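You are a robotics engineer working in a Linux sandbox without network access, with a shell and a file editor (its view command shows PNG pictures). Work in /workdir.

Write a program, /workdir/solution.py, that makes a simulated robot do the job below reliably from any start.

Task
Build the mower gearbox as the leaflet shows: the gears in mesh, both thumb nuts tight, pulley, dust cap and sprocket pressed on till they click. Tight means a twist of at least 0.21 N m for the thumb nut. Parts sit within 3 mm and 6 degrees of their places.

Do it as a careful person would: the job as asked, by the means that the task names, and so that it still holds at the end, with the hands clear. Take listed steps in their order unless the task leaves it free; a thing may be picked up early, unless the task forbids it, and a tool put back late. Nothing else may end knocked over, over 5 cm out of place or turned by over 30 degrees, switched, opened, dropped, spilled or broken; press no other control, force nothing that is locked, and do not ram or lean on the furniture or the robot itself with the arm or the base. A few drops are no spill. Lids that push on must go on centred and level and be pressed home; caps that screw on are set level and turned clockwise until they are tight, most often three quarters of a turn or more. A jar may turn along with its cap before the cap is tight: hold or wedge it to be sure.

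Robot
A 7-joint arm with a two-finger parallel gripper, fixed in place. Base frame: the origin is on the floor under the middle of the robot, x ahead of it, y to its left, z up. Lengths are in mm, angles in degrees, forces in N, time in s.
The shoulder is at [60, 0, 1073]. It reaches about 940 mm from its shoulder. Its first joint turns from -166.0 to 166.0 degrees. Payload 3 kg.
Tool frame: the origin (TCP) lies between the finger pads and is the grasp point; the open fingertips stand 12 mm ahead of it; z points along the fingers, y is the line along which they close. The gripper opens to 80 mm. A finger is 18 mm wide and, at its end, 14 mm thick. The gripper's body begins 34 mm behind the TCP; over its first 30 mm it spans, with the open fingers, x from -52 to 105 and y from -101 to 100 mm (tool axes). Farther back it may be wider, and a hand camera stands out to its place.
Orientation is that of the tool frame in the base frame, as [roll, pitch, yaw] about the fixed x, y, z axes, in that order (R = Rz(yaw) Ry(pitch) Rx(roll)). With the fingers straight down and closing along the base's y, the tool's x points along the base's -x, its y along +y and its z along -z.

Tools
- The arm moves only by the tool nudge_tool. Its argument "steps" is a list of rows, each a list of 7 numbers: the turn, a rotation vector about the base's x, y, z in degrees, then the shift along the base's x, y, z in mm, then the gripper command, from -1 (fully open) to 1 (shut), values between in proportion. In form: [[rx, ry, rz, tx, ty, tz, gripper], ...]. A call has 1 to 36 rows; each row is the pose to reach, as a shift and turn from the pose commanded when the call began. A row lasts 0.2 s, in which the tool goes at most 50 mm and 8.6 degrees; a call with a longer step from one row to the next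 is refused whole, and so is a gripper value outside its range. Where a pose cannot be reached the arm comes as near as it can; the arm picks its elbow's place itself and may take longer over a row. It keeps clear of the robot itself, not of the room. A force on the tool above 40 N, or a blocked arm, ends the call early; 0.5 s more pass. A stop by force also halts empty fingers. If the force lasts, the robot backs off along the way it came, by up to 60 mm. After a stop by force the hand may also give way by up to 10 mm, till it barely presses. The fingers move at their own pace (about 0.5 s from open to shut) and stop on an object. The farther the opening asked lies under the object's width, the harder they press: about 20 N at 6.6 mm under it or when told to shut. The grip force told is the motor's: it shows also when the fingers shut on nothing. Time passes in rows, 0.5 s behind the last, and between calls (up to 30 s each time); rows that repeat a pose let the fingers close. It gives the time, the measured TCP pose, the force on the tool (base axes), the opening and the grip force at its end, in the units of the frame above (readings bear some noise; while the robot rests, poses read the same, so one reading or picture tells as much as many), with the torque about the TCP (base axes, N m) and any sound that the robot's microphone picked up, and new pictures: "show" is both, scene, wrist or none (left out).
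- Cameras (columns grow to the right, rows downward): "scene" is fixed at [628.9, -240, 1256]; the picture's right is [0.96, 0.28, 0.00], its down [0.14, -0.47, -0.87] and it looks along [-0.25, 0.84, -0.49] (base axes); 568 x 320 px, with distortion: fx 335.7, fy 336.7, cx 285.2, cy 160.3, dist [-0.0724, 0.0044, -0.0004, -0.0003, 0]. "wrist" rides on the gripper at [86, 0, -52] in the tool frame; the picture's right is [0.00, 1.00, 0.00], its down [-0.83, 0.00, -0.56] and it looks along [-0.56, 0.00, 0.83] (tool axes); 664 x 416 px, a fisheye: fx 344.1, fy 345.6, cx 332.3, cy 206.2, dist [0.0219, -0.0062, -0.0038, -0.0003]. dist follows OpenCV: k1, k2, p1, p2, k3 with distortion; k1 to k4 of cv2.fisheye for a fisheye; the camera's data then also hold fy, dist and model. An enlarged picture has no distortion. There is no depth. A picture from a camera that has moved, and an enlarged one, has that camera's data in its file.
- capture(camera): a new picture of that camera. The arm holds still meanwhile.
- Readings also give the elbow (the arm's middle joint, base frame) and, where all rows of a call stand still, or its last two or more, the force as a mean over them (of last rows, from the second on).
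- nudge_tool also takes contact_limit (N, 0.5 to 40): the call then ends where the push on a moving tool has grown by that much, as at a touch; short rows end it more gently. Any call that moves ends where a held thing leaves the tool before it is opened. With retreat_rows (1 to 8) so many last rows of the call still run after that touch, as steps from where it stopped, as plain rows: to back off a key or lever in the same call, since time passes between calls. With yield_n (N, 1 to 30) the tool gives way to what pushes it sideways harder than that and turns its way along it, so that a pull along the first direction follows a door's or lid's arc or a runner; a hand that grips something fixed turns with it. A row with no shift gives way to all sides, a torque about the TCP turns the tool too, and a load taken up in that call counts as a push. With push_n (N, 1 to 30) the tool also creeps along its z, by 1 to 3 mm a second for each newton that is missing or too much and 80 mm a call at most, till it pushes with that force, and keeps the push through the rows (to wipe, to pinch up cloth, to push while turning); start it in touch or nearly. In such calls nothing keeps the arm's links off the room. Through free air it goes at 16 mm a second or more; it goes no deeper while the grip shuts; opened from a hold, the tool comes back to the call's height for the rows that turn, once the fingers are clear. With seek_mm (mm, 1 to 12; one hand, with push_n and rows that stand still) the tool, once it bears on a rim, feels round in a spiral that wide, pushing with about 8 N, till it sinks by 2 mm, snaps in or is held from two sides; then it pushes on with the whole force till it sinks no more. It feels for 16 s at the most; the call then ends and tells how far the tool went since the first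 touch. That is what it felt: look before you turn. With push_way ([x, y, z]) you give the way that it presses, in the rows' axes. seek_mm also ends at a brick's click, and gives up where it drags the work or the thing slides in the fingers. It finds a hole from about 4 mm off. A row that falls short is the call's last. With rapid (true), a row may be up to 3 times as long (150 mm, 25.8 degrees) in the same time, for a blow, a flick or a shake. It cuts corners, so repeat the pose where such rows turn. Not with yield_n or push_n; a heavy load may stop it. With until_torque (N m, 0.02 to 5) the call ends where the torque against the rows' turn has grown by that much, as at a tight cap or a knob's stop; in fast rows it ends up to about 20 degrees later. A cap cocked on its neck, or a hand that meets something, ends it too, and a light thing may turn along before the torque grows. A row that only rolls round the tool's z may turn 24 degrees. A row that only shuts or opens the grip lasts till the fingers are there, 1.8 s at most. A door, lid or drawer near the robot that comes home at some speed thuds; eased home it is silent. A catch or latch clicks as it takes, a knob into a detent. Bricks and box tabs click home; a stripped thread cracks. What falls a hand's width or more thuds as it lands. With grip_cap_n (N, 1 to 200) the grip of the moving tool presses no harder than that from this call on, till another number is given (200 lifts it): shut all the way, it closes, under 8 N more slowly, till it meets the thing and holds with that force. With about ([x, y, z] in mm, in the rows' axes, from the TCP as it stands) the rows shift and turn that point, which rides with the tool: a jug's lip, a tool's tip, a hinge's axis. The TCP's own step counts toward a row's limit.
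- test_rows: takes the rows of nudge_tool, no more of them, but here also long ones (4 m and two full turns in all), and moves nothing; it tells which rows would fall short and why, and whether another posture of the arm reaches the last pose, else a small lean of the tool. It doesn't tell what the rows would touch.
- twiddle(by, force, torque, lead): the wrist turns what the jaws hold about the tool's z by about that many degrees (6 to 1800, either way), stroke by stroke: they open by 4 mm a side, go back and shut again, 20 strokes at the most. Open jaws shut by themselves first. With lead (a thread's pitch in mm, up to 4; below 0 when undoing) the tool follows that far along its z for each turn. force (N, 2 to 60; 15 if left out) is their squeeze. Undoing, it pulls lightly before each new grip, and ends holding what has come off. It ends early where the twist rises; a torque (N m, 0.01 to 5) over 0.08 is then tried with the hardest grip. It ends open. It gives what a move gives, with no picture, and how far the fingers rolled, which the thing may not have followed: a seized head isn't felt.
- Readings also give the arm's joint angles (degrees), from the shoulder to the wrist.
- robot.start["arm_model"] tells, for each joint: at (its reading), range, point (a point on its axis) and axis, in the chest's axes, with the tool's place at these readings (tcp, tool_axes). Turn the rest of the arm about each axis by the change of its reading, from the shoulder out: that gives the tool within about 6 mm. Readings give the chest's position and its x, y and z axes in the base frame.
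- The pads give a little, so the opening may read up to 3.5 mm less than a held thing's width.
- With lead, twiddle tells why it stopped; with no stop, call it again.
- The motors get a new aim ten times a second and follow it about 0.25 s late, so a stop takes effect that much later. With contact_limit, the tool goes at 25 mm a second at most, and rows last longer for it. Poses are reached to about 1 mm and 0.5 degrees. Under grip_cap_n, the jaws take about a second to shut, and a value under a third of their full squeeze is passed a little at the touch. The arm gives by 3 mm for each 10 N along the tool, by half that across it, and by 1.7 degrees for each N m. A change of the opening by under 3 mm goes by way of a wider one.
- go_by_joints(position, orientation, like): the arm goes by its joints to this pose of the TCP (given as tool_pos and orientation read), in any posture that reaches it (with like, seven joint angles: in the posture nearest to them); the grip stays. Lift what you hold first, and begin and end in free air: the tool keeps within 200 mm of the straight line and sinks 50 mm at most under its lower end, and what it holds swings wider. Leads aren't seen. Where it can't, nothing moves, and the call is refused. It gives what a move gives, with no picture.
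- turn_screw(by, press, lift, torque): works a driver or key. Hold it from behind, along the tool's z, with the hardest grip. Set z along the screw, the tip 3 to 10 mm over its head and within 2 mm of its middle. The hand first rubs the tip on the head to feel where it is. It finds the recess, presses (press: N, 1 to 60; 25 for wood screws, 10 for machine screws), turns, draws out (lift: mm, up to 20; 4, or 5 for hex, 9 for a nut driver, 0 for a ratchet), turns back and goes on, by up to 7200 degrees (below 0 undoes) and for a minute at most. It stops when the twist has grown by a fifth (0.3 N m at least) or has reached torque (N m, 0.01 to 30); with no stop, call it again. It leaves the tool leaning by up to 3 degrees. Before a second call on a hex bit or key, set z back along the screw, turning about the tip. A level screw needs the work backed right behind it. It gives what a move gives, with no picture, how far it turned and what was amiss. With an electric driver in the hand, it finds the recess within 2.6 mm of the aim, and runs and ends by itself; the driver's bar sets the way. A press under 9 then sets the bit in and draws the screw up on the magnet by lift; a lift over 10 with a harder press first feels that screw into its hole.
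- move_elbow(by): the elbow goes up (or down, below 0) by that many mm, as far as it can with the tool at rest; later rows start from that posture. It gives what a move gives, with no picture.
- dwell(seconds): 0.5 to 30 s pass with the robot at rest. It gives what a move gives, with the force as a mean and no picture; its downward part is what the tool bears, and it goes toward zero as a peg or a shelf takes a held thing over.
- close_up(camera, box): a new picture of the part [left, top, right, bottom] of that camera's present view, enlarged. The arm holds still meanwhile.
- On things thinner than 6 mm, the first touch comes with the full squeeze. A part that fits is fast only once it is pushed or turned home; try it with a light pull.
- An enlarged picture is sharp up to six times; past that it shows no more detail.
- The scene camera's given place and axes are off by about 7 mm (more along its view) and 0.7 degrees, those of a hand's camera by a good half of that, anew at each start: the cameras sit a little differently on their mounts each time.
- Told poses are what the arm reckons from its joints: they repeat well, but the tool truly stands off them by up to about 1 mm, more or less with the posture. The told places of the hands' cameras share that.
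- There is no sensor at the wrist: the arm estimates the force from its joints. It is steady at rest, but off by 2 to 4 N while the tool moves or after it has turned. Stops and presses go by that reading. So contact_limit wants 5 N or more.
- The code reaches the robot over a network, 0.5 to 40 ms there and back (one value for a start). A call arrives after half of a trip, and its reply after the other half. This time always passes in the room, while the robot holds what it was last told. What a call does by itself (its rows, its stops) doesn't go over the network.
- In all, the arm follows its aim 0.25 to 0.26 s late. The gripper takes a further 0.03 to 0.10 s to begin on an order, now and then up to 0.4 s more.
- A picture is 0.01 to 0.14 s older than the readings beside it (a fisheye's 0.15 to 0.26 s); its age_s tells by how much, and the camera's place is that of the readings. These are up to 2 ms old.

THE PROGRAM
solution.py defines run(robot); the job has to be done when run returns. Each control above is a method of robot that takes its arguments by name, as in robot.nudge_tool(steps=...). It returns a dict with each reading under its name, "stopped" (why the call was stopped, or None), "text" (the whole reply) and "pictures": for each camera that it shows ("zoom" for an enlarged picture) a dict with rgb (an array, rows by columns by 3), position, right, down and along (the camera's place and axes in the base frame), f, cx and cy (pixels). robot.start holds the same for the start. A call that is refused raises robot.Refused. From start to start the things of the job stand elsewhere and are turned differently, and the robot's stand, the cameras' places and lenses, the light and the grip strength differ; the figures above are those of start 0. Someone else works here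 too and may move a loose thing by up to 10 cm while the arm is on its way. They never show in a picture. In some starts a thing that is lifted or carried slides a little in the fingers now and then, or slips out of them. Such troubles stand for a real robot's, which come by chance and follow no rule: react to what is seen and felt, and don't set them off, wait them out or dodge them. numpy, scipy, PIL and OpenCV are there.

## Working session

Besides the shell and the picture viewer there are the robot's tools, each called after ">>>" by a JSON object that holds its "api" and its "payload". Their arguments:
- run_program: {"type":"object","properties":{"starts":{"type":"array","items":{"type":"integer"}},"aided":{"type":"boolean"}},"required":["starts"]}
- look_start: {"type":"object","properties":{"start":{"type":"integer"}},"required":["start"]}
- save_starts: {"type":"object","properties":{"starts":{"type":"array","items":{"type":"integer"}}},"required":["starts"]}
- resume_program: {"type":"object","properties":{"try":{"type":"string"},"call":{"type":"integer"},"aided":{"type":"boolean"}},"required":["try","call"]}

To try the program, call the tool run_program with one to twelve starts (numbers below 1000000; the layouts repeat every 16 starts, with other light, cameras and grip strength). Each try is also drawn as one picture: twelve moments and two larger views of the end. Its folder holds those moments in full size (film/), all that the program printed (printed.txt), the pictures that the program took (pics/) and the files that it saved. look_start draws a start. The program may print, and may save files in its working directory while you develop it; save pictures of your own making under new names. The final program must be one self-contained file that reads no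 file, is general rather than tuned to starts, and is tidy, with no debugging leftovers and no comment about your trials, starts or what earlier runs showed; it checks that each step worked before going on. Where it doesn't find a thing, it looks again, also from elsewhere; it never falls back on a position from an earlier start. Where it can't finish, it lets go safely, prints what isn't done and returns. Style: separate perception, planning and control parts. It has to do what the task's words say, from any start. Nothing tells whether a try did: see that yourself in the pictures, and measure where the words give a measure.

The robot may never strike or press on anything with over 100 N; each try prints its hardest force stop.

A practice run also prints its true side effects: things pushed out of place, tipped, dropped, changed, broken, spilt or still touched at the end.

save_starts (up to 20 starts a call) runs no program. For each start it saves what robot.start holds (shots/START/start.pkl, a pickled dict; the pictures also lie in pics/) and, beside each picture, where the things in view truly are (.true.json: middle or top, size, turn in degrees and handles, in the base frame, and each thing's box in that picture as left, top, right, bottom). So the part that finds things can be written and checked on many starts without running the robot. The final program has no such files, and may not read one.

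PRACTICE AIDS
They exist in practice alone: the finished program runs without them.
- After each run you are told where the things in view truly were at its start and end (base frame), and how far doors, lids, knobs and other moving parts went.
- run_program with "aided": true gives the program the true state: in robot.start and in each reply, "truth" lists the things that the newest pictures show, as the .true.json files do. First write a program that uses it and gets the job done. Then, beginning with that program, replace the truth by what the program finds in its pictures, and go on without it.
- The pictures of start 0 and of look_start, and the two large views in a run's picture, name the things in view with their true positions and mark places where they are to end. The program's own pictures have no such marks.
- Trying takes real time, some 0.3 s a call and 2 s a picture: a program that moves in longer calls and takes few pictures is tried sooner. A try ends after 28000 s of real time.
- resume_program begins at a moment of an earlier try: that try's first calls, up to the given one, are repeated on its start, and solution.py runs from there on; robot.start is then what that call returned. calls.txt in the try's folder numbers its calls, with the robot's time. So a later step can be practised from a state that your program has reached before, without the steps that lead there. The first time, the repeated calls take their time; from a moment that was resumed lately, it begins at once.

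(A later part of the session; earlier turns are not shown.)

>>> {"api": "run_program", "payload": {"starts": [208,209,210,211,212,213,214,215,216,217,218,219], "aided": true}}

```text
start 208: the program ran to its end; ended at 112 s after 75 calls; force stops 0; side effects: none; picture: runs/024_start208/film.png
truly, at the start (base frame, mm): flanged bush middle [188.0, 789.0, 763.0], turned 134.0 degrees; flanged bush middle [328.0, 767.0, 763.0], turned -165.0 degrees; flanged bush middle [557.0, 661.0, 749.0], turned -42.0 degrees; flanged bush middle [272.0, 643.0, 763.0], turned 108.0 degrees; flanged bush middle [469.0, 340.0, 763.0], turned 36.0 degrees; flanged bush middle [578.0, 204.0, 763.0], turned 150.0 degrees; pinion shaft middle [179.0, 582.0, 796.0], turned -178.0 degrees; double gear shaft middle [398.0, 797.0, 782.0], turned 138.0 degrees; large gear shaft middle [208.0, 682.0, 796.0], turned -45.0 degrees; pillar middle [505.0, 644.0, 774.0], turned 102.0 degrees; pillar middle [738.0, 419.0, 774.0], turned -22.0 degrees; bridge plate middle [339.0, 467.0, 771.0], turned -45.0 degrees; thumb nut middle [551.0, 576.0, 764.0], turned -1.0 degrees; thumb nut middle [668.0, 493.0, 764.0], turned -77.0 degrees; belt pulley middle [344.0, 361.0, 756.0], turned 79.0 degrees; dust cap middle [221.0, 474.0, 750.0], turned -94.0 degrees
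truly, at the end (base frame, mm): flanged bush middle [188.0, 789.0, 763.0], turned 134.0 degrees; flanged bush middle [328.0, 767.0, 763.0], turned -165.0 degrees; flanged bush middle [557.0, 661.0, 749.0], turned -42.0 degrees; flanged bush middle [272.0, 643.0, 763.0], turned 108.0 degrees; flanged bush middle [469.0, 340.0, 763.0], turned 36.0 degrees; flanged bush middle [578.0, 204.0, 763.0], turned 150.0 degrees; pinion shaft middle [179.0, 582.0, 796.0], turned -178.0 degrees; double gear shaft middle [398.0, 797.0, 782.0], turned 138.0 degrees; large gear shaft middle [208.0, 682.0, 796.0], turned -45.0 degrees; pillar middle [505.0, 644.0, 774.0], turned 102.0 degrees; pillar middle [738.0, 419.0, 774.0], turned -22.0 degrees; bridge plate middle [339.0, 467.0, 771.0], turned -45.0 degrees; thumb nut middle [551.0, 576.0, 764.0], turned -1.0 degrees; thumb nut middle [668.0, 493.0, 764.0], turned -77.0 degrees; belt pulley middle [344.0, 361.0, 756.0], turned 79.0 degrees; dust cap middle [221.0, 474.0, 750.0], turned -94.0 degrees
fitted 0 cpu 31

start 209: the program ran to its end; ended at 185 s after 123 calls; force stops 0; side effects: none; picture: runs/024_start209/film.png
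truly, at the start (base frame, mm): flanged bush middle [379.0, 158.0, 749.0], turned -78.0 degrees; flanged bush middle [763.0, 271.0, 749.0], turned -123.0 degrees; flanged bush middle [547.0, 311.0, 763.0], turned -138.0 degrees; flanged bush middle [388.0, -140.0, 749.0], turned -106.0 degrees; flanged bush middle [736.0, 72.0, 751.0], turned 152.0 degrees; flanged bush middle [735.0, -161.0, 751.0], turned 41.0 degrees; pinion shaft middle [737.0, 196.0, 782.0], turned -58.0 degrees; double gear shaft middle [627.0, 545.0, 777.0], turned 124.0 degrees; large gear shaft middle [530.0, 385.0, 796.0], turned -90.0 degrees; pillar middle [528.0, -214.0, 774.0], turned -151.0 degrees; pillar middle [739.0, 28.0, 760.0], turned 69.0 degrees; bridge plate middle [470.0, 140.0, 771.0], turned -90.0 degrees; thumb nut middle [447.0, -155.0, 764.0], turned 146.0 degrees; thumb nut middle [764.0, -31.0, 750.0], turned -77.0 degrees; belt pulley middle [530.0, -75.0, 764.0], turned -90.0 degrees; dust cap middle [440.0, -79.0, 764.0], turned 102.0 degrees
truly, at the end (base frame, mm): flanged bush middle [379.0, 158.0, 749.0], turned -78.0 degrees; flanged bush middle [763.0, 271.0, 749.0], turned -123.0 degrees; flanged bush middle [547.0, 311.0, 763.0], turned -138.0 degrees; flanged bush middle [388.0, -140.0, 749.0], turned -106.0 degrees; flanged bush middle [736.0, 72.0, 751.0], turned 152.0 degrees; flanged bush middle [735.0, -161.0, 751.0], turned 41.0 degrees; pinion shaft middle [737.0, 196.0, 782.0], turned -58.0 degrees; double gear shaft middle [627.0, 545.0, 777.0], turned 124.0 degrees; large gear shaft middle [530.0, 385.0, 796.0], turned -90.0 degrees; pillar middle [528.0, -214.0, 774.0], turned -151.0 degrees; pillar middle [739.0, 28.0, 760.0], turned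 69.0 degrees; bridge plate middle [470.0, 140.0, 771.0], turned -90.0 degrees; thumb nut middle [447.0, -155.0, 764.0], turned 146.0 degrees; thumb nut middle [764.0, -31.0, 750.0], turned -77.0 degrees; belt pulley middle [530.0, -75.0, 764.0], turned -90.0 degrees; dust cap middle [440.0, -79.0, 764.0], turned 102.0 degrees
fitted 0 cpu 65

start 210: the program ran to its end; ended at 111 s after 72 calls; force stops 0; side effects: none; picture: runs/024_start210/film.png
truly, at the start (base frame, mm): flanged bush middle [312.0, 745.0, 763.0], turned -65.0 degrees; flanged bush middle [110.0, 573.0, 763.0], turned 45.0 degrees; flanged bush middle [172.0, 534.0, 763.0], turned -178.0 degrees; flanged bush middle [546.0, 528.0, 763.0], turned 125.0 degrees; flanged bush middle [547.0, 185.0, 763.0], turned -42.0 degrees; flanged bush middle [540.0, 413.0, 763.0], turned -77.0 degrees; pinion shaft middle [394.0, 731.0, 782.0], turned 165.0 degrees; double gear shaft middle [219.0, 743.0, 796.0], turned -45.0 degrees; large gear shaft middle [118.0, 740.0, 780.0], turned 29.0 degrees; pillar middle [461.0, 156.0, 750.0], turned 135.0 degrees; pillar middle [609.0, 465.0, 774.0], turned 7.0 degrees; bridge plate middle [304.0, 431.0, 771.0], turned -45.0 degrees; thumb nut middle [604.0, 233.0, 764.0], turned 174.0 degrees; thumb nut middle [289.0, 301.0, 750.0], turned 147.0 degrees; belt pulley middle [489.0, 590.0, 764.0], turned 83.0 degrees; dust cap middle [513.0, 207.0, 764.0], turned -147.0 degrees
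truly, at the end (base frame, mm): flanged bush middle [312.0, 745.0, 763.0], turned -65.0 degrees; flanged bush middle [110.0, 573.0, 763.0], turned 45.0 degrees; flanged bush middle [172.0, 534.0, 763.0], turned -178.0 degrees; flanged bush middle [546.0, 528.0, 763.0], turned 125.0 degrees; flanged bush middle [547.0, 185.0, 763.0], turned -42.0 degrees; flanged bush middle [540.0, 413.0, 763.0], turned -77.0 degrees; pinion shaft middle [394.0, 731.0, 782.0], turned 165.0 degrees; double gear shaft middle [219.0, 743.0, 796.0], turned -45.0 degrees; large gear shaft middle [118.0, 740.0, 780.0], turned 29.0 degrees; pillar middle [461.0, 156.0, 750.0], turned 135.0 degrees; pillar middle [609.0, 465.0, 774.0], turned 7.0 degrees; bridge plate middle [304.0, 431.0, 771.0], turned -45.0 degrees; thumb nut middle [604.0, 233.0, 764.0], turned 174.0 degrees; thumb nut middle [289.0, 301.0, 750.0], turned 147.0 degrees; belt pulley middle [489.0, 590.0, 764.0], turned 83.0 degrees; dust cap middle [513.0, 207.0, 764.0], turned -147.0 degrees
fitted 0 cpu 38

start 211: the program ran to its end; ended at 208 s after 143 calls; force stops 0; side effects: none; picture: runs/024_start211/film.png
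truly, at the start (base frame, mm): flanged bush middle [153.0, 404.0, 749.0], turned 12.0 degrees; flanged bush middle [309.0, 731.0, 752.0], turned -49.0 degrees; flanged bush middle [77.0, 544.0, 763.0], turned -95.0 degrees; flanged bush middle [199.0, 336.0, 749.0], turned -178.0 degrees; flanged bush middle [149.0, 555.0, 763.0], turned -73.0 degrees; flanged bush middle [508.0, 208.0, 763.0], turned 29.0 degrees; pinion shaft middle [93.0, 823.0, 782.0], turned 44.0 degrees; double gear shaft middle [220.0, 817.0, 782.0], turned 66.0 degrees; large gear shaft middle [102.0, 647.0, 796.0], turned -45.0 degrees; pillar middle [387.0, 681.0, 760.0], turned 123.0 degrees; pillar middle [409.0, 573.0, 774.0], turned 154.0 degrees; bridge plate middle [233.0, 431.0, 771.0], turned -45.0 degrees; thumb nut middle [356.0, 255.0, 764.0], turned -85.0 degrees; thumb nut middle [590.0, 213.0, 750.0], turned 20.0 degrees; belt pulley middle [536.0, 504.0, 759.0], turned 118.0 degrees; dust cap middle [424.0, 149.0, 750.0], turned 7.0 degrees
truly, at the end (base frame, mm): flanged bush middle [153.0, 404.0, 749.0], turned 12.0 degrees; flanged bush middle [309.0, 731.0, 752.0], turned -49.0 degrees; flanged bush middle [77.0, 544.0, 763.0], turned -95.0 degrees; flanged bush middle [199.0, 336.0, 749.0], turned -178.0 degrees; flanged bush middle [149.0, 555.0, 763.0], turned -73.0 degrees; flanged bush middle [508.0, 208.0, 763.0], turned 29.0 degrees; pinion shaft middle [93.0, 823.0, 782.0], turned 44.0 degrees; double gear shaft middle [220.0, 817.0, 782.0], turned 66.0 degrees; large gear shaft middle [102.0, 647.0, 796.0], turned -45.0 degrees; pillar middle [387.0, 681.0, 760.0], turned 123.0 degrees; pillar middle [409.0, 573.0, 774.0], turned 154.0 degrees; bridge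 plate middle [233.0, 431.0, 771.0], turned -45.0 degrees; thumb nut middle [356.0, 255.0, 764.0], turned -85.0 degrees; thumb nut middle [590.0, 213.0, 750.0], turned 20.0 degrees; belt pulley middle [536.0, 504.0, 759.0], turned 118.0 degrees; dust cap middle [424.0, 149.0, 750.0], turned 7.0 degrees
fitted 0 cpu 60

start 212: the program ran to its end; ended at 143 s after 91 calls; force stops 0; side effects: none; picture: runs/024_start212/film.png
truly, at the start (base frame, mm): flanged bush middle [588.0, 482.0, 763.0], turned 89.0 degrees; flanged bush middle [180.0, 534.0, 752.0], turned -30.0 degrees; flanged bush middle [423.0, 290.0, 751.0], turned 69.0 degrees; flanged bush middle [288.0, 646.0, 763.0], turned 40.0 degrees; flanged bush middle [239.0, 588.0, 763.0], turned 172.0 degrees; flanged bush middle [513.0, 711.0, 749.0], turned 62.0 degrees; pinion shaft middle [241.0, 453.0, 782.0], turned 32.0 degrees; double gear shaft middle [139.0, 593.0, 796.0], turned 145.0 degrees; large gear shaft middle [153.0, 803.0, 782.0], turned 75.0 degrees; pillar middle [492.0, 624.0, 774.0], turned 29.0 degrees; pillar middle [486.0, 216.0, 760.0], turned 147.0 degrees; bridge plate middle [339.0, 467.0, 771.0], turned -45.0 degrees; thumb nut middle [737.0, 421.0, 764.0], turned 22.0 degrees; thumb nut middle [670.0, 455.0, 764.0], turned -134.0 degrees; belt pulley middle [595.0, 560.0, 764.0], turned 141.0 degrees; dust cap middle [453.0, 246.0, 750.0], turned -100.0 degrees
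truly, at the end (base frame, mm): flanged bush middle [588.0, 482.0, 763.0], turned 89.0 degrees; flanged bush middle [180.0, 534.0, 752.0], turned -30.0 degrees; flanged bush middle [423.0, 290.0, 751.0], turned 69.0 degrees; flanged bush middle [288.0, 646.0, 763.0], turned 40.0 degrees; flanged bush middle [239.0, 588.0, 763.0], turned 172.0 degrees; flanged bush middle [513.0, 711.0, 749.0], turned 62.0 degrees; pinion shaft middle [241.0, 453.0, 782.0], turned 32.0 degrees; double gear shaft middle [139.0, 593.0, 796.0], turned 145.0 degrees; large gear shaft middle [153.0, 803.0, 782.0], turned 75.0 degrees; pillar middle [492.0, 624.0, 774.0], turned 29.0 degrees; pillar middle [486.0, 216.0, 760.0], turned 147.0 degrees; bridge plate middle [339.0, 467.0, 771.0], turned -45.0 degrees; thumb nut middle [737.0, 421.0, 764.0], turned 22.0 degrees; thumb nut middle [670.0, 455.0, 764.0], turned -134.0 degrees; belt pulley middle [595.0, 560.0, 764.0], turned 141.0 degrees; dust cap middle [453.0, 246.0, 750.0], turned -100.0 degrees
fitted 0 cpu 44

start 213: the program ran to its end; ended at 96 s after 66 calls; force stops 0; side effects: none; picture: runs/024_start213/film.png
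truly, at the start (base frame, mm): flanged bush middle [230.0, 603.0, 763.0], turned -39.0 degrees; flanged bush middle [282.0, 329.0, 749.0], turned -75.0 degrees; flanged bush middle [432.0, 685.0, 749.0], turned -35.0 degrees; flanged bush middle [592.0, 581.0, 749.0], turned 110.0 degrees; flanged bush middle [474.0, 591.0, 763.0], turned -120.0 degrees; flanged bush middle [616.0, 455.0, 763.0], turned 164.0 degrees; pinion shaft middle [370.0, 751.0, 782.0], turned 71.0 degrees; double gear shaft middle [163.0, 812.0, 782.0], turned 78.0 degrees; large gear shaft middle [173.0, 647.0, 796.0], turned -45.0 degrees; pillar middle [624.0, 399.0, 774.0], turned -62.0 degrees; pillar middle [527.0, 396.0, 774.0], turned 16.0 degrees; bridge plate middle [304.0, 431.0, 771.0], turned -45.0 degrees; thumb nut middle [619.0, 263.0, 764.0], turned -26.0 degrees; thumb nut middle [387.0, 279.0, 764.0], turned 140.0 degrees; belt pulley middle [710.0, 434.0, 750.0], turned 156.0 degrees; dust cap middle [667.0, 315.0, 764.0], turned -23.0 degrees
truly, at the end (base frame, mm): flanged bush middle [230.0, 603.0, 763.0], turned -39.0 degrees; flanged bush middle [282.0, 329.0, 749.0], turned -75.0 degrees; flanged bush middle [432.0, 685.0, 749.0], turned -35.0 degrees; flanged bush middle [592.0, 581.0, 749.0], turned 110.0 degrees; flanged bush middle [474.0, 591.0, 763.0], turned -120.0 degrees; flanged bush middle [616.0, 455.0, 763.0], turned 164.0 degrees; pinion shaft middle [370.0, 751.0, 782.0], turned 71.0 degrees; double gear shaft middle [163.0, 812.0, 782.0], turned 78.0 degrees; large gear shaft middle [173.0, 647.0, 796.0], turned -45.0 degrees; pillar middle [624.0, 399.0, 774.0], turned -62.0 degrees; pillar middle [527.0, 396.0, 774.0], turned 16.0 degrees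; bridge plate middle [304.0, 431.0, 771.0], turned -45.0 degrees; thumb nut middle [619.0, 263.0, 764.0], turned -26.0 degrees; thumb nut middle [387.0, 279.0, 764.0], turned 140.0 degrees; belt pulley middle [710.0, 434.0, 750.0], turned 156.0 degrees; dust cap middle [667.0, 315.0, 764.0], turned -23.0 degrees
fitted 0 cpu 31

start 214: the program ran to its end; ended at 163 s after 115 calls; force stops 0; side effects: none; picture: runs/024_start214/film.png
truly, at the start (base frame, mm): flanged bush middle [341.0, 563.0, 763.0], turned -81.0 degrees; flanged bush middle [150.0, 553.0, 763.0], turned 70.0 degrees; flanged bush middle [207.0, 497.0, 763.0], turned -9.0 degrees; flanged bush middle [708.0, 349.0, 763.0], turned -18.0 degrees; flanged bush middle [542.0, 573.0, 749.0], turned -153.0 degrees; flanged bush middle [320.0, 277.0, 749.0], turned 112.0 degrees; pinion shaft middle [254.0, 458.0, 796.0], turned 86.0 degrees; double gear shaft middle [184.0, 697.0, 782.0], turned -17.0 degrees; large gear shaft middle [398.0, 722.0, 782.0], turned 23.0 degrees; pillar middle [480.0, 219.0, 774.0], turned 36.0 degrees; pillar middle [761.0, 281.0, 774.0], turned -16.0 degrees; bridge plate middle [375.0, 361.0, 771.0], turned -45.0 degrees; thumb nut middle [556.0, 519.0, 764.0], turned -86.0 degrees; thumb nut middle [628.0, 465.0, 764.0], turned 156.0 degrees; belt pulley middle [651.0, 130.0, 764.0], turned -88.0 degrees; dust cap middle [385.0, 228.0, 750.0], turned 164.0 degrees
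truly, at the end (base frame, mm): flanged bush middle [341.0, 563.0, 763.0], turned -81.0 degrees; flanged bush middle [150.0, 553.0, 763.0], turned 70.0 degrees; flanged bush middle [708.0, 349.0, 763.0], turned -18.0 degrees; flanged bush middle [542.0, 573.0, 749.0], turned -153.0 degrees; flanged bush middle [320.0, 277.0, 749.0], turned 112.0 degrees; pinion shaft middle [254.0, 458.0, 796.0], turned 86.0 degrees; double gear shaft middle [184.0, 697.0, 782.0], turned -17.0 degrees; large gear shaft middle [398.0, 722.0, 782.0], turned 23.0 degrees; pillar middle [480.0, 219.0, 774.0], turned 36.0 degrees; pillar middle [761.0, 281.0, 774.0], turned -16.0 degrees; bridge plate middle [375.0, 361.0, 771.0], turned -45.0 degrees; thumb nut middle [556.0, 519.0, 764.0], turned -86.0 degrees; thumb nut middle [628.0, 465.0, 764.0], turned 156.0 degrees; belt pulley middle [651.0, 130.0, 764.0], turned -88.0 degrees; dust cap middle [385.0, 228.0, 750.0], turned 164.0 degrees; drive sprocket middle [556.0, 143.0, 764.0], turned -134.0 degrees
fitted 0 cpu 35

start 215: the program ran to its end; ended at 132 s after 85 calls; force stops 0; side effects: none; picture: runs/024_start215/film.png
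truly, at the start (base frame, mm): flanged bush middle [53.0, 644.0, 763.0], turned -87.0 degrees; flanged bush middle [226.0, 393.0, 749.0], turned -63.0 degrees; flanged bush middle [122.0, 843.0, 752.0], turned -136.0 degrees; flanged bush middle [543.0, 580.0, 751.0], turned 135.0 degrees; flanged bush middle [424.0, 649.0, 763.0], turned 27.0 degrees; flanged bush middle [381.0, 227.0, 749.0], turned -107.0 degrees; pinion shaft middle [106.0, 533.0, 782.0], turned -7.0 degrees; double gear shaft middle [184.0, 778.0, 796.0], turned -45.0 degrees; large gear shaft middle [295.0, 822.0, 782.0], turned 48.0 degrees; pillar middle [583.0, 443.0, 774.0], turned -69.0 degrees; pillar middle [500.0, 210.0, 774.0], turned -150.0 degrees; bridge plate middle [269.0, 467.0, 771.0], turned -45.0 degrees; thumb nut middle [436.0, 721.0, 750.0], turned 32.0 degrees; thumb nut middle [436.0, 182.0, 754.0], turned 128.0 degrees; belt pulley middle [660.0, 390.0, 764.0], turned 123.0 degrees; dust cap middle [537.0, 268.0, 764.0], turned 59.0 degrees
truly, at the end (base frame, mm): flanged bush middle [53.0, 644.0, 763.0], turned -87.0 degrees; flanged bush middle [226.0, 393.0, 749.0], turned -63.0 degrees; flanged bush middle [122.0, 843.0, 752.0], turned -136.0 degrees; flanged bush middle [543.0, 580.0, 751.0], turned 135.0 degrees; flanged bush middle [424.0, 649.0, 763.0], turned 27.0 degrees; flanged bush middle [381.0, 227.0, 749.0], turned -107.0 degrees; pinion shaft middle [106.0, 533.0, 782.0], turned -7.0 degrees; double gear shaft middle [184.0, 778.0, 796.0], turned -45.0 degrees; large gear shaft middle [295.0, 822.0, 782.0], turned 48.0 degrees; pillar middle [583.0, 443.0, 774.0], turned -69.0 degrees; pillar middle [500.0, 210.0, 774.0], turned -150.0 degrees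; bridge plate middle [269.0, 467.0, 771.0], turned -45.0 degrees; thumb nut middle [436.0, 721.0, 750.0], turned 32.0 degrees; thumb nut middle [436.0, 182.0, 754.0], turned 128.0 degrees; belt pulley middle [660.0, 390.0, 764.0], turned 123.0 degrees; dust cap middle [537.0, 268.0, 764.0], turned 59.0 degrees
fitted 0 cpu 36

start 216: the program ran to its end; ended at 219 s after 148 calls; force stops 0; side effects: none; picture: runs/024_start216/film.png
truly, at the start (base frame, mm): flanged bush middle [310.0, 354.0, 763.0], turned -112.0 degrees; flanged bush middle [250.0, 375.0, 749.0], turned 33.0 degrees; flanged bush middle [314.0, 295.0, 749.0], turned 120.0 degrees; flanged bush middle [489.0, 109.0, 749.0], turned -3.0 degrees; flanged bush middle [751.0, 404.0, 749.0], turned 93.0 degrees; flanged bush middle [675.0, 344.0, 763.0], turned -8.0 degrees; pinion shaft middle [381.0, 726.0, 782.0], turned 48.0 degrees; double gear shaft middle [254.0, 707.0, 796.0], turned -45.0 degrees; large gear shaft middle [130.0, 749.0, 773.0], turned -130.0 degrees; pillar middle [650.0, 485.0, 760.0], turned -54.0 degrees; pillar middle [559.0, 117.0, 774.0], turned -132.0 degrees; bridge plate middle [339.0, 396.0, 771.0], turned -45.0 degrees; thumb nut middle [508.0, 324.0, 764.0], turned 172.0 degrees; thumb nut middle [646.0, 422.0, 764.0], turned 151.0 degrees; belt pulley middle [655.0, 224.0, 764.0], turned -133.0 degrees; dust cap middle [401.0, 243.0, 750.0], turned 84.0 degrees
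truly, at the end (base frame, mm): flanged bush middle [310.0, 354.0, 763.0], turned -112.0 degrees; flanged bush middle [250.0, 375.0, 749.0], turned 33.0 degrees; flanged bush middle [314.0, 295.0, 749.0], turned 120.0 degrees; flanged bush middle [489.0, 109.0, 749.0], turned -3.0 degrees; flanged bush middle [751.0, 404.0, 749.0], turned 93.0 degrees; flanged bush middle [675.0, 344.0, 763.0], turned -8.0 degrees; pinion shaft middle [381.0, 726.0, 782.0], turned 48.0 degrees; double gear shaft middle [254.0, 707.0, 796.0], turned -45.0 degrees; large gear shaft middle [130.0, 749.0, 773.0], turned -130.0 degrees; pillar middle [650.0, 485.0, 760.0], turned -54.0 degrees; pillar middle [559.0, 117.0, 774.0], turned -132.0 degrees; bridge plate middle [339.0, 396.0, 771.0], turned -45.0 degrees; thumb nut middle [508.0, 324.0, 764.0], turned 172.0 degrees; thumb nut middle [646.0, 422.0, 764.0], turned 151.0 degrees; belt pulley middle [655.0, 224.0, 764.0], turned -133.0 degrees; dust cap middle [401.0, 243.0, 750.0], turned 84.0 degrees
fitted 0 cpu 65

start 217: the program ran to its end; ended at 324 s after 166 calls; force stops 0; side effects: none; picture: runs/024_start217/film.png
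truly, at the start (base frame, mm): flanged bush middle [51.0, 754.0, 763.0], turned -105.0 degrees; flanged bush middle [121.0, 433.0, 749.0], turned -111.0 degrees; flanged bush middle [552.0, 457.0, 763.0], turned -26.0 degrees; flanged bush middle [448.0, 412.0, 763.0], turned 37.0 degrees; flanged bush middle [604.0, 436.0, 751.0], turned 142.0 degrees; flanged bush middle [369.0, 184.0, 749.0], turned -74.0 degrees; pinion shaft middle [282.0, 756.0, 782.0], turned -97.0 degrees; double gear shaft middle [78.0, 833.0, 779.0], turned -116.0 degrees; large gear shaft middle [76.0, 525.0, 796.0], turned -144.0 degrees; pillar middle [293.0, 247.0, 760.0], turned -85.0 degrees; pillar middle [466.0, 532.0, 774.0], turned 148.0 degrees; bridge plate middle [233.0, 431.0, 771.0], turned -45.0 degrees; thumb nut middle [356.0, 668.0, 764.0], turned -34.0 degrees; thumb nut middle [426.0, 571.0, 764.0], turned 87.0 degrees; belt pulley middle [645.0, 376.0, 764.0], turned 3.0 degrees; dust cap middle [556.0, 286.0, 764.0], turned 125.0 degrees
truly, at the end (base frame, mm): flanged bush middle [51.0, 754.0, 763.0], turned -105.0 degrees; flanged bush middle [121.0, 433.0, 749.0], turned -111.0 degrees; flanged bush middle [552.0, 457.0, 763.0], turned -26.0 degrees; flanged bush middle [448.0, 412.0, 763.0], turned 37.0 degrees; flanged bush middle [604.0, 436.0, 751.0], turned 142.0 degrees; flanged bush middle [369.0, 184.0, 749.0], turned -74.0 degrees; pinion shaft middle [282.0, 756.0, 782.0], turned -97.0 degrees; double gear shaft middle [78.0, 833.0, 779.0], turned -116.0 degrees; large gear shaft middle [76.0, 525.0, 796.0], turned -144.0 degrees; pillar middle [293.0, 247.0, 760.0], turned -85.0 degrees; pillar middle [466.0, 532.0, 774.0], turned 148.0 degrees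; bridge plate middle [233.0, 431.0, 771.0], turned -45.0 degrees; thumb nut middle [356.0, 668.0, 764.0], turned -34.0 degrees; thumb nut middle [426.0, 571.0, 764.0], turned 87.0 degrees; belt pulley middle [645.0, 376.0, 764.0], turned 3.0 degrees; dust cap middle [556.0, 286.0, 764.0], turned 125.0 degrees
fitted 0 cpu 138

start 218: the program ran to its end; ended at 242 s after 168 calls; force stops 0; side effects: none; picture: runs/024_start218/film.png
truly, at the start (base frame, mm): flanged bush middle [344.0, 277.0, 749.0], turned 22.0 degrees; flanged bush middle [326.0, 501.0, 763.0], turned -45.0 degrees; flanged bush middle [505.0, 632.0, 749.0], turned -164.0 degrees; flanged bush middle [140.0, 570.0, 763.0], turned 61.0 degrees; flanged bush middle [690.0, 223.0, 752.0], turned -147.0 degrees; flanged bush middle [581.0, 580.0, 749.0], turned 166.0 degrees; pinion shaft middle [411.0, 711.0, 782.0], turned -139.0 degrees; double gear shaft middle [152.0, 716.0, 796.0], turned 165.0 degrees; large gear shaft middle [371.0, 778.0, 772.0], turned -59.0 degrees; pillar middle [455.0, 692.0, 760.0], turned -25.0 degrees; pillar middle [730.0, 365.0, 774.0], turned -46.0 degrees; bridge plate middle [339.0, 396.0, 771.0], turned -45.0 degrees; thumb nut middle [626.0, 206.0, 764.0], turned 93.0 degrees; thumb nut middle [601.0, 154.0, 764.0], turned -171.0 degrees; belt pulley middle [615.0, 514.0, 755.0], turned -146.0 degrees; dust cap middle [535.0, 366.0, 764.0], turned -170.0 degrees
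truly, at the end (base frame, mm): flanged bush middle [344.0, 277.0, 749.0], turned 22.0 degrees; flanged bush middle [326.0, 501.0, 763.0], turned -45.0 degrees; flanged bush middle [505.0, 632.0, 749.0], turned -164.0 degrees; flanged bush middle [140.0, 570.0, 763.0], turned 61.0 degrees; flanged bush middle [690.0, 223.0, 752.0], turned -147.0 degrees; flanged bush middle [581.0, 580.0, 749.0], turned 166.0 degrees; pinion shaft middle [411.0, 711.0, 782.0], turned -139.0 degrees; double gear shaft middle [152.0, 716.0, 796.0], turned 165.0 degrees; large gear shaft middle [371.0, 778.0, 772.0], turned -59.0 degrees; pillar middle [455.0, 692.0, 760.0], turned -25.0 degrees; pillar middle [730.0, 365.0, 774.0], turned -46.0 degrees; bridge plate middle [339.0, 396.0, 771.0], turned -45.0 degrees; thumb nut middle [626.0, 206.0, 764.0], turned 93.0 degrees; thumb nut middle [601.0, 154.0, 764.0], turned -171.0 degrees; belt pulley middle [615.0, 514.0, 755.0], turned -146.0 degrees; dust cap middle [535.0, 366.0, 764.0], turned -170.0 degrees
fitted 0 cpu 80

start 219: the program ran to its end; ended at 102 s after 75 calls; force stops 0; side effects: none; picture: runs/024_start219/film.png
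truly, at the start (base frame, mm): flanged bush middle [416.0, 631.0, 749.0], turned -9.0 degrees; flanged bush middle [651.0, 345.0, 763.0], turned 152.0 degrees; flanged bush middle [322.0, 222.0, 749.0], turned -42.0 degrees; flanged bush middle [735.0, 84.0, 763.0], turned 4.0 degrees; flanged bush middle [267.0, 294.0, 749.0], turned 30.0 degrees; flanged bush middle [664.0, 278.0, 763.0], turned -94.0 degrees; pinion shaft middle [537.0, 533.0, 782.0], turned 52.0 degrees; double gear shaft middle [235.0, 367.0, 796.0], turned -67.0 degrees; large gear shaft middle [279.0, 470.0, 796.0], turned -45.0 degrees; pillar middle [800.0, 250.0, 760.0], turned -150.0 degrees; pillar middle [576.0, 477.0, 760.0], turned 27.0 degrees; bridge plate middle [410.0, 255.0, 771.0], turned -45.0 degrees; thumb nut middle [593.0, 416.0, 764.0], turned 0.0 degrees; thumb nut middle [641.0, 8.0, 764.0], turned 173.0 degrees; belt pulley middle [740.0, 226.0, 764.0], turned -159.0 degrees; dust cap middle [517.0, 76.0, 764.0], turned 179.0 degrees
truly, at the end (base frame, mm): flanged bush middle [416.0, 631.0, 749.0], turned -9.0 degrees; flanged bush middle [651.0, 345.0, 763.0], turned 152.0 degrees; flanged bush middle [322.0, 222.0, 749.0], turned -42.0 degrees; flanged bush middle [735.0, 84.0, 763.0], turned 4.0 degrees; flanged bush middle [267.0, 294.0, 749.0], turned 30.0 degrees; flanged bush middle [664.0, 278.0, 763.0], turned -94.0 degrees; pinion shaft middle [537.0, 533.0, 782.0], turned 52.0 degrees; double gear shaft middle [235.0, 367.0, 796.0], turned -67.0 degrees; large gear shaft middle [279.0, 470.0, 796.0], turned -45.0 degrees; pillar middle [800.0, 250.0, 760.0], turned -150.0 degrees; pillar middle [576.0, 477.0, 760.0], turned 27.0 degrees; bridge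 plate middle [410.0, 255.0, 771.0], turned -45.0 degrees; thumb nut middle [593.0, 416.0, 764.0], turned 0.0 degrees; thumb nut middle [641.0, 8.0, 764.0], turned 173.0 degrees; belt pulley middle [740.0, 226.0, 764.0], turned -159.0 degrees; dust cap middle [517.0, 76.0, 764.0], turned 179.0 degrees
fitted 0 cpu 30
```

```bash
cd /workdir; ls; wc -l src/*
```

```text
ba.py
base0.py
build.py
core.py
core0.py
dev1.py
dev2.py
dev3.py
dev_collect.py
devlib.py
ed.py
mk.sh
mont.py
off.py
ortho.py
pics
prof.py
runs
shots
snap
solution.py
src
start0
stats.py
t1.py
t10.py
t11.py
t12.py
t13.py
t14.py
t15.py
t16.py
t17.py
t18.py
t19.py
t2.py
t20.py
t21.py
t22.py
t23.py
t24.py
t25.py
t26.py
t27.py
t28.py
t29.py
t3.py
t31.py
t33.py
t34.py
t35.py
t36.py
t37.py
t38.py
t39.py
t4.py
t40.py
t41.py
t5.py
t6.py
t7.py
t8.py
t9.py
v
    98 src/a_math.py
   348 src/b_models.py
   121 src/c1_views.py
   198 src/c2_edges.py
   118 src/c3_parts.py
   148 src/c4_survey.py
    64 src/c5_scene.py
    77 src/d0_order.py
    56 src/d1_kin.py
   115 src/d2_paths.py
   271 src/d3_grasps.py
    85 src/e1_arm.py
    78 src/e2_mover.py
   133 src/e3_scout.py
    89 src/e4_handler.py
   162 src/e5_fitter.py
   122 src/f_builder.py
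  2283 total
```

```bash
cd /workdir; cat off.py; cat devlib.py; cat dev3.py; cat build.py; cat mk.sh
```

```text
from core import *
import pickle,json,time,glob
exec(open('/workdir/devlib.py').read())
np.set_printoptions(suppress=True,precision=2,linewidth=200)
def undist(p):
    K=np.array([[p['f'],0,p['cx']],[0,p['fy'],p['cy']],[0,0,1]]); h,w=p['rgb'].shape[:2]; p=dict(p)
    if p['model']=='fisheye':
        N=np.array([[220,0,332],[0,220,208],[0,0,1.]]); m=cv2.fisheye.initUndistortRectifyMap(K,p['dist'],np.eye(3),N,(w,h),cv2.CV_32FC1)
    else:
        N=K.copy(); N[1,1]=N[0,0]; m=cv2.initUndistortRectifyMap(K,p['dist'],np.eye(3),N,(w,h),cv2.CV_32FC1)
    p.update(rgb=cv2.remap(p['rgb'],*m,cv2.INTER_LINEAR),f=N[0,0],cx=N[0,2],cy=N[1,2]); return View.of(p)
def true_bench(s):
    th=[t for c in ('scene','wrist') for t in json.load(open(f'/workdir/shots/{s%16}/pics/000_{c}.true.json'))['things']]
    b=[t for t in th if t['name']=='bridge plate'][0]; R=turn(UP*b['yaw']*DEG); o=np.array(b['centre'])+150*R[:,1]; o[2]=754
    return pose_of(R,o)

def load(s):
    d=sorted(glob.glob(f'/workdir/runs/01[0-9]_start{s}/truth.pkl'))[0][:-9]; log=[]
    with open(d+'log.pkl','rb') as f:
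        while True:
            try: tag,tgt,pose,z=pickle.load(f)
            except EOFError: break
            z['rgb']=cv2.imdecode(z['rgb'],1); log.append((tag,tgt,pose,z))
    return log,pickle.load(open(d+'truth.pkl','rb'))
def sheet(ims,cols,size,out):
    ims=[cv2.resize(i[:,:,::-1],(size,size*i.shape[0]//i.shape[1]),interpolation=cv2.INTER_AREA) for i in ims]
    while len(ims)%cols: ims.append(ims[0]*0)
    cv2.imwrite(out,np.vstack([np.hstack(ims[i:i+cols]) for i in range(0,len(ims),cols)]))
def views_of(log,H=np.eye(4)):
    out=[]
    for tag,tgt,pose,z in log:
        v=View.of(z,[s.moved(pose) for s in finger_solids(80)] if tag!='scene' else [])
        if tag!='scene': v.camera=v.camera@H
        v.tag=tag; v.tgt=tgt; out.append(v)
    return out
def overlay(view,items,crop=None,size=664,col=(255,0,255)):
    """items: (outline,pose); crop=(centre,radius)"""
    im=view.rgb; A=np.eye(3)[:2]*size/im.shape[1]
    if crop is not None:
        c=view.project(crop[0]); r=crop[1]/view.grain_at(crop[0]); k=size/2/r; A=np.array([[k,0,size/2-k*c[0]],[0,k,size/2-k*c[1]]])
    im=cv2.warpAffine(im,A,(size,size),flags=cv2.INTER_CUBIC)
    for o,p in items:
        pts,al,s=o.seen_from(carry(inverse(p),view.eye)[None]); u=view.project(carry(p,pts[0][s[0]]))@A[:,:2].T+A[:,2]
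        for x in u: cv2.circle(im,(int(x[0]*16),int(x[1]*16)),14,col,-1,cv2.LINE_AA,4)
    return im
STARTS=[1,2,3,7,8,10,12,13]
KIND={'bridge plate':BRIDGE,'flanged bush':BUSH,'pillar':PILLAR,'thumb nut':NUT,'dust cap':CAP,'belt pulley':PULLEY,'drive sprocket':SPROCKET,'pinion shaft':PINION,'double gear shaft':DOUBLE,'large gear shaft':LARGE}
def softened(v,s): return cv2.GaussianBlur(v.rgb,(0,0),s)
def survey(run):
    d=pickle.load(open(glob.glob(f'/workdir/runs/{run}*/survey.pkl')[0],'rb'))
    V=[View(cv2.imdecode(r,1),c,l,[Solid(p,h) for p,h in f]) for r,c,l,f in d['views']]
    return V,d['bench'],d['mount']
def truth_of(s):
    th={}
    for c in ('scene','wrist'):
        for t in json.load(open(f'/workdir/shots/{s%16}/pics/000_{c}.true.json'))['things']: th[(t['name'],tuple(t['centre']))]=t
    return list(th.values())
def state(run,name):
    b=state0(run,name); b.scene.__dict__.setdefault("failed_picks",[]); return b
def state0(run,name):
    return unpack(pickle.load(open(glob.glob(f'/workdir/runs/{run}{"" if "start" in run else "*"}/state_{name}.pkl')[0],'rb'))[1])
def run_views(run):
    out=[]
    with open(glob.glob(f'/workdir/runs/{run}{"" if "start" in run else "*"}/views.pkl')[0],'rb') as f:
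        while True:
            try: d=pickle.load(f)
            except EOFError: return out
            v=View(cv2.imdecode(d['jpg'],1),d['camera'],d['lens'],[Solid(p,h) for p,h in d['fingers']])
            v.truth=d.get('truth'); v.n,v.tag,v.tool,v.target,v.held=d['n'],d['tag'],d['tool'],d['target'],unpack(d['held']); out.append(v)
def show_scene(S):
    print('bench',S.bench[:3,3],round(heading_of(S.bench[:3,0])/DEG,2),'leaflet',None if S.leaflet is None else carry(inverse(S.bench),S.leaflet[:3,3]).round())
    print('; '.join(f'{p.kind.name[:5]} {carry(inverse(S.bench),p.middle).round().astype(int)} t{p.tilt/DEG:.0f} s{p.support:.2f}' for p in S.loose))

import pickle,time,io,os
KINDS={k.name:k for k in list(STOCK)+[BRIDGE]}
def pack(o):
    """plain-data form of an object graph"""
    seen={}
    def go(o):
        if isinstance(o,Kind): return ('@kind',o.name)
        if o is globals().get('ROBOT',pack): return ('@robot',)
        if isinstance(o,(list,tuple)): return ('@'+type(o).__name__,[go(x) for x in o])
        if isinstance(o,dict): return ('@dict',[(go(k),go(v)) for k,v in o.items() if k!='pictures'])
        if type(o).__name__ in globals() and hasattr(o,'__dict__') and isinstance(globals()[type(o).__name__],type):
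            if id(o) in seen: return ('@ref',id(o))
            seen[id(o)]=1
            return ('@obj',id(o),type(o).__name__,{k:go(v) for k,v in o.__dict__.items()})
        return o
    return go(o)
def unpack(d):
    seen={}
    def go(d):
        if not isinstance(d,tuple): return d
        if d[0]=='@kind': return KINDS[d[1]]
        if d[0]=='@robot': return globals().get('ROBOT')
        if d[0]=='@list': return [go(x) for x in d[1]]
        if d[0]=='@tuple': return tuple(go(x) for x in d[1])
        if d[0]=='@dict': return {go(k):go(v) for k,v in d[1]}
        if d[0]=='@ref': return seen[d[1]]
        o=seen[d[1]]=object.__new__(globals()[d[2]]); o.__dict__.update({k:go(v) for k,v in d[3].items()}); return o
    return go(d)
class Wrapped:
    """counts and logs the robot's calls"""
    def __init__(self,robot,n=0): self.r=robot; self.start=robot.start; self.Refused=robot.Refused; self.n=n; self.B=np.eye(4); self.truth=None
    def __getattr__(self,name):
        def call(**k):
            r=getattr(self.r,name)(**k); self.n+=1
            if r.get('truth') is not None and name=='close_up': self.truth=r['truth']
            if name not in('close_up','dwell','capture'):
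                o={a:b for a,b in k.items() if a not in('steps','position','orientation','like','push_way')}
                st=k.get('steps'); 
                B=self.B; p=carry(inverse(B),r['tool_pos'])
                extra=r['text'] if (r['stopped'] or name=='twiddle' or 'push_n' in k or 'heard' in r['text'] or 'short' in r['text']) else ''
                extra=' | '.join(l for l in extra.split('\n') if not l.startswith(('time','tool_pos','orientation','ft_force','moment','grip_','joint angles','elbow','chest','joints allow')))+(' KEY=%r'%r.get('heard') if 'heard' in r['text'] else '')+(' STOPPED=%r'%r['stopped'] if name=='twiddle' else '')
                log(f"#{self.n} {r['time']:.0f}s {name[:6]}{'' if st is None else len(st)} {o or ''} p={p.round(1)} F={(B[:3,:3].T@r['ft_force']).round(1)} w={r['grip_width']} {extra}")
            return r
        return call
def log(*a):
    with open('log.txt','a') as f: print(*a,file=f)
def keep_views():
    old=Mover.snap
    def snap(self,*a):
        import inspect
        v=old(self,*a); tag='/'.join(f.function for f in inspect.stack()[1:5])
        with open('views.pkl','ab') as f: pickle.dump(dict(n=ROBOT.n,tag=tag,jpg=cv2.imencode('.png',v.rgb)[1],camera=v.camera,lens=v.lens,fingers=[(s.pose,s.half) for s in v.fingers],tool=self.arm.pose,target=a[0],held=pack(self.held),truth=ROBOT.truth),f)
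        return v
    Mover.snap=snap
def save_state(name,obj):
    pickle.dump((ROBOT.n,pack(obj)),open(f'state_{name}.pkl','wb')); log(f'== state {name} after call {ROBOT.n}')
def load_state(path):
    n,d=pickle.load(open(path,'rb')); ROBOT.n=n; return unpack(d)
np.set_printoptions(suppress=True,precision=2,linewidth=200)
def PROBE(f):
    if os.environ.get('NOPROBE') or not globals().get('PROBING'): return
    a=f.arm
    log('probe again',a.twiddle(300,60,0.33)); log('probe back',a.twiddle(-120,60,0.5)); log('probe retight',a.twiddle(600,60,0.33))
    for t in (0.45,0.6,0.8): log('probe',t,a.twiddle(200,60,t))
def run(robot):
    global ROBOT
    fresh='arm_model' in robot.start and robot.start['time']<1
    ROBOT=robot=Wrapped(robot); keep_views(); t=time.process_time()
    if not fresh:
        b=load_state(RESUME); b.scene.__dict__.setdefault("failed_picks",[]); b.mover.arm.__dict__.setdefault('clicked',False)
        b.handler=Handler(b.mover,b.scene); b.fitter=Fitter(b.handler,b.scout)
        pass
    else:
        b=Builder(robot); b.prepare(); save_state('explored',b); log('missing',[k.name for k in b.scene.missing()])
    robot.B=b.scene.bench
    if ORDER and fresh: b.to_do=[b.to_do[k] for k in ORDER]
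    try:
        while b.to_do and len(b.scene.fitted)<STOP:
            log('=====',b.to_do[0]); b.fill_next_seat(); save_state(f'done{len(b.scene.fitted)}',b)
    except Trouble as e: print('TROUBLE',e)
    b.withdraw()
    print('fitted',len(b.scene.fitted),'cpu',round(time.process_time()-t))
import glob,sys
src=''.join(open(f).read() for f in sorted(glob.glob('/workdir/src/*.py')))
import re
src=re.sub(r'\n{4,}','\n\n\n',src).rstrip()+'\n'
open('/workdir/core.py','w').write(src)
if len(sys.argv)>1:
    open('/workdir/solution.py','w').write(src+(open('/workdir/devlib.py').read()+open(sys.argv[1]).read() if sys.argv[1]!='final' else ''))
#!/bin/bash
# mk.sh devfile [run state] ; STOP env
cd /workdir; python3 build.py $1
R=None; if [ -n "$2" ]; then f=$(ls /workdir/runs/$2*/state_$3.pkl); R="'$f'"; python3 -c "import pickle;print('call',pickle.load(open('$f','rb'))[0])"; fi
echo "RESUME=$R; STOP=${STOP:-99}; ORDER=${ORDER:-None}" >> solution.py; python3 -c "import solution"
```

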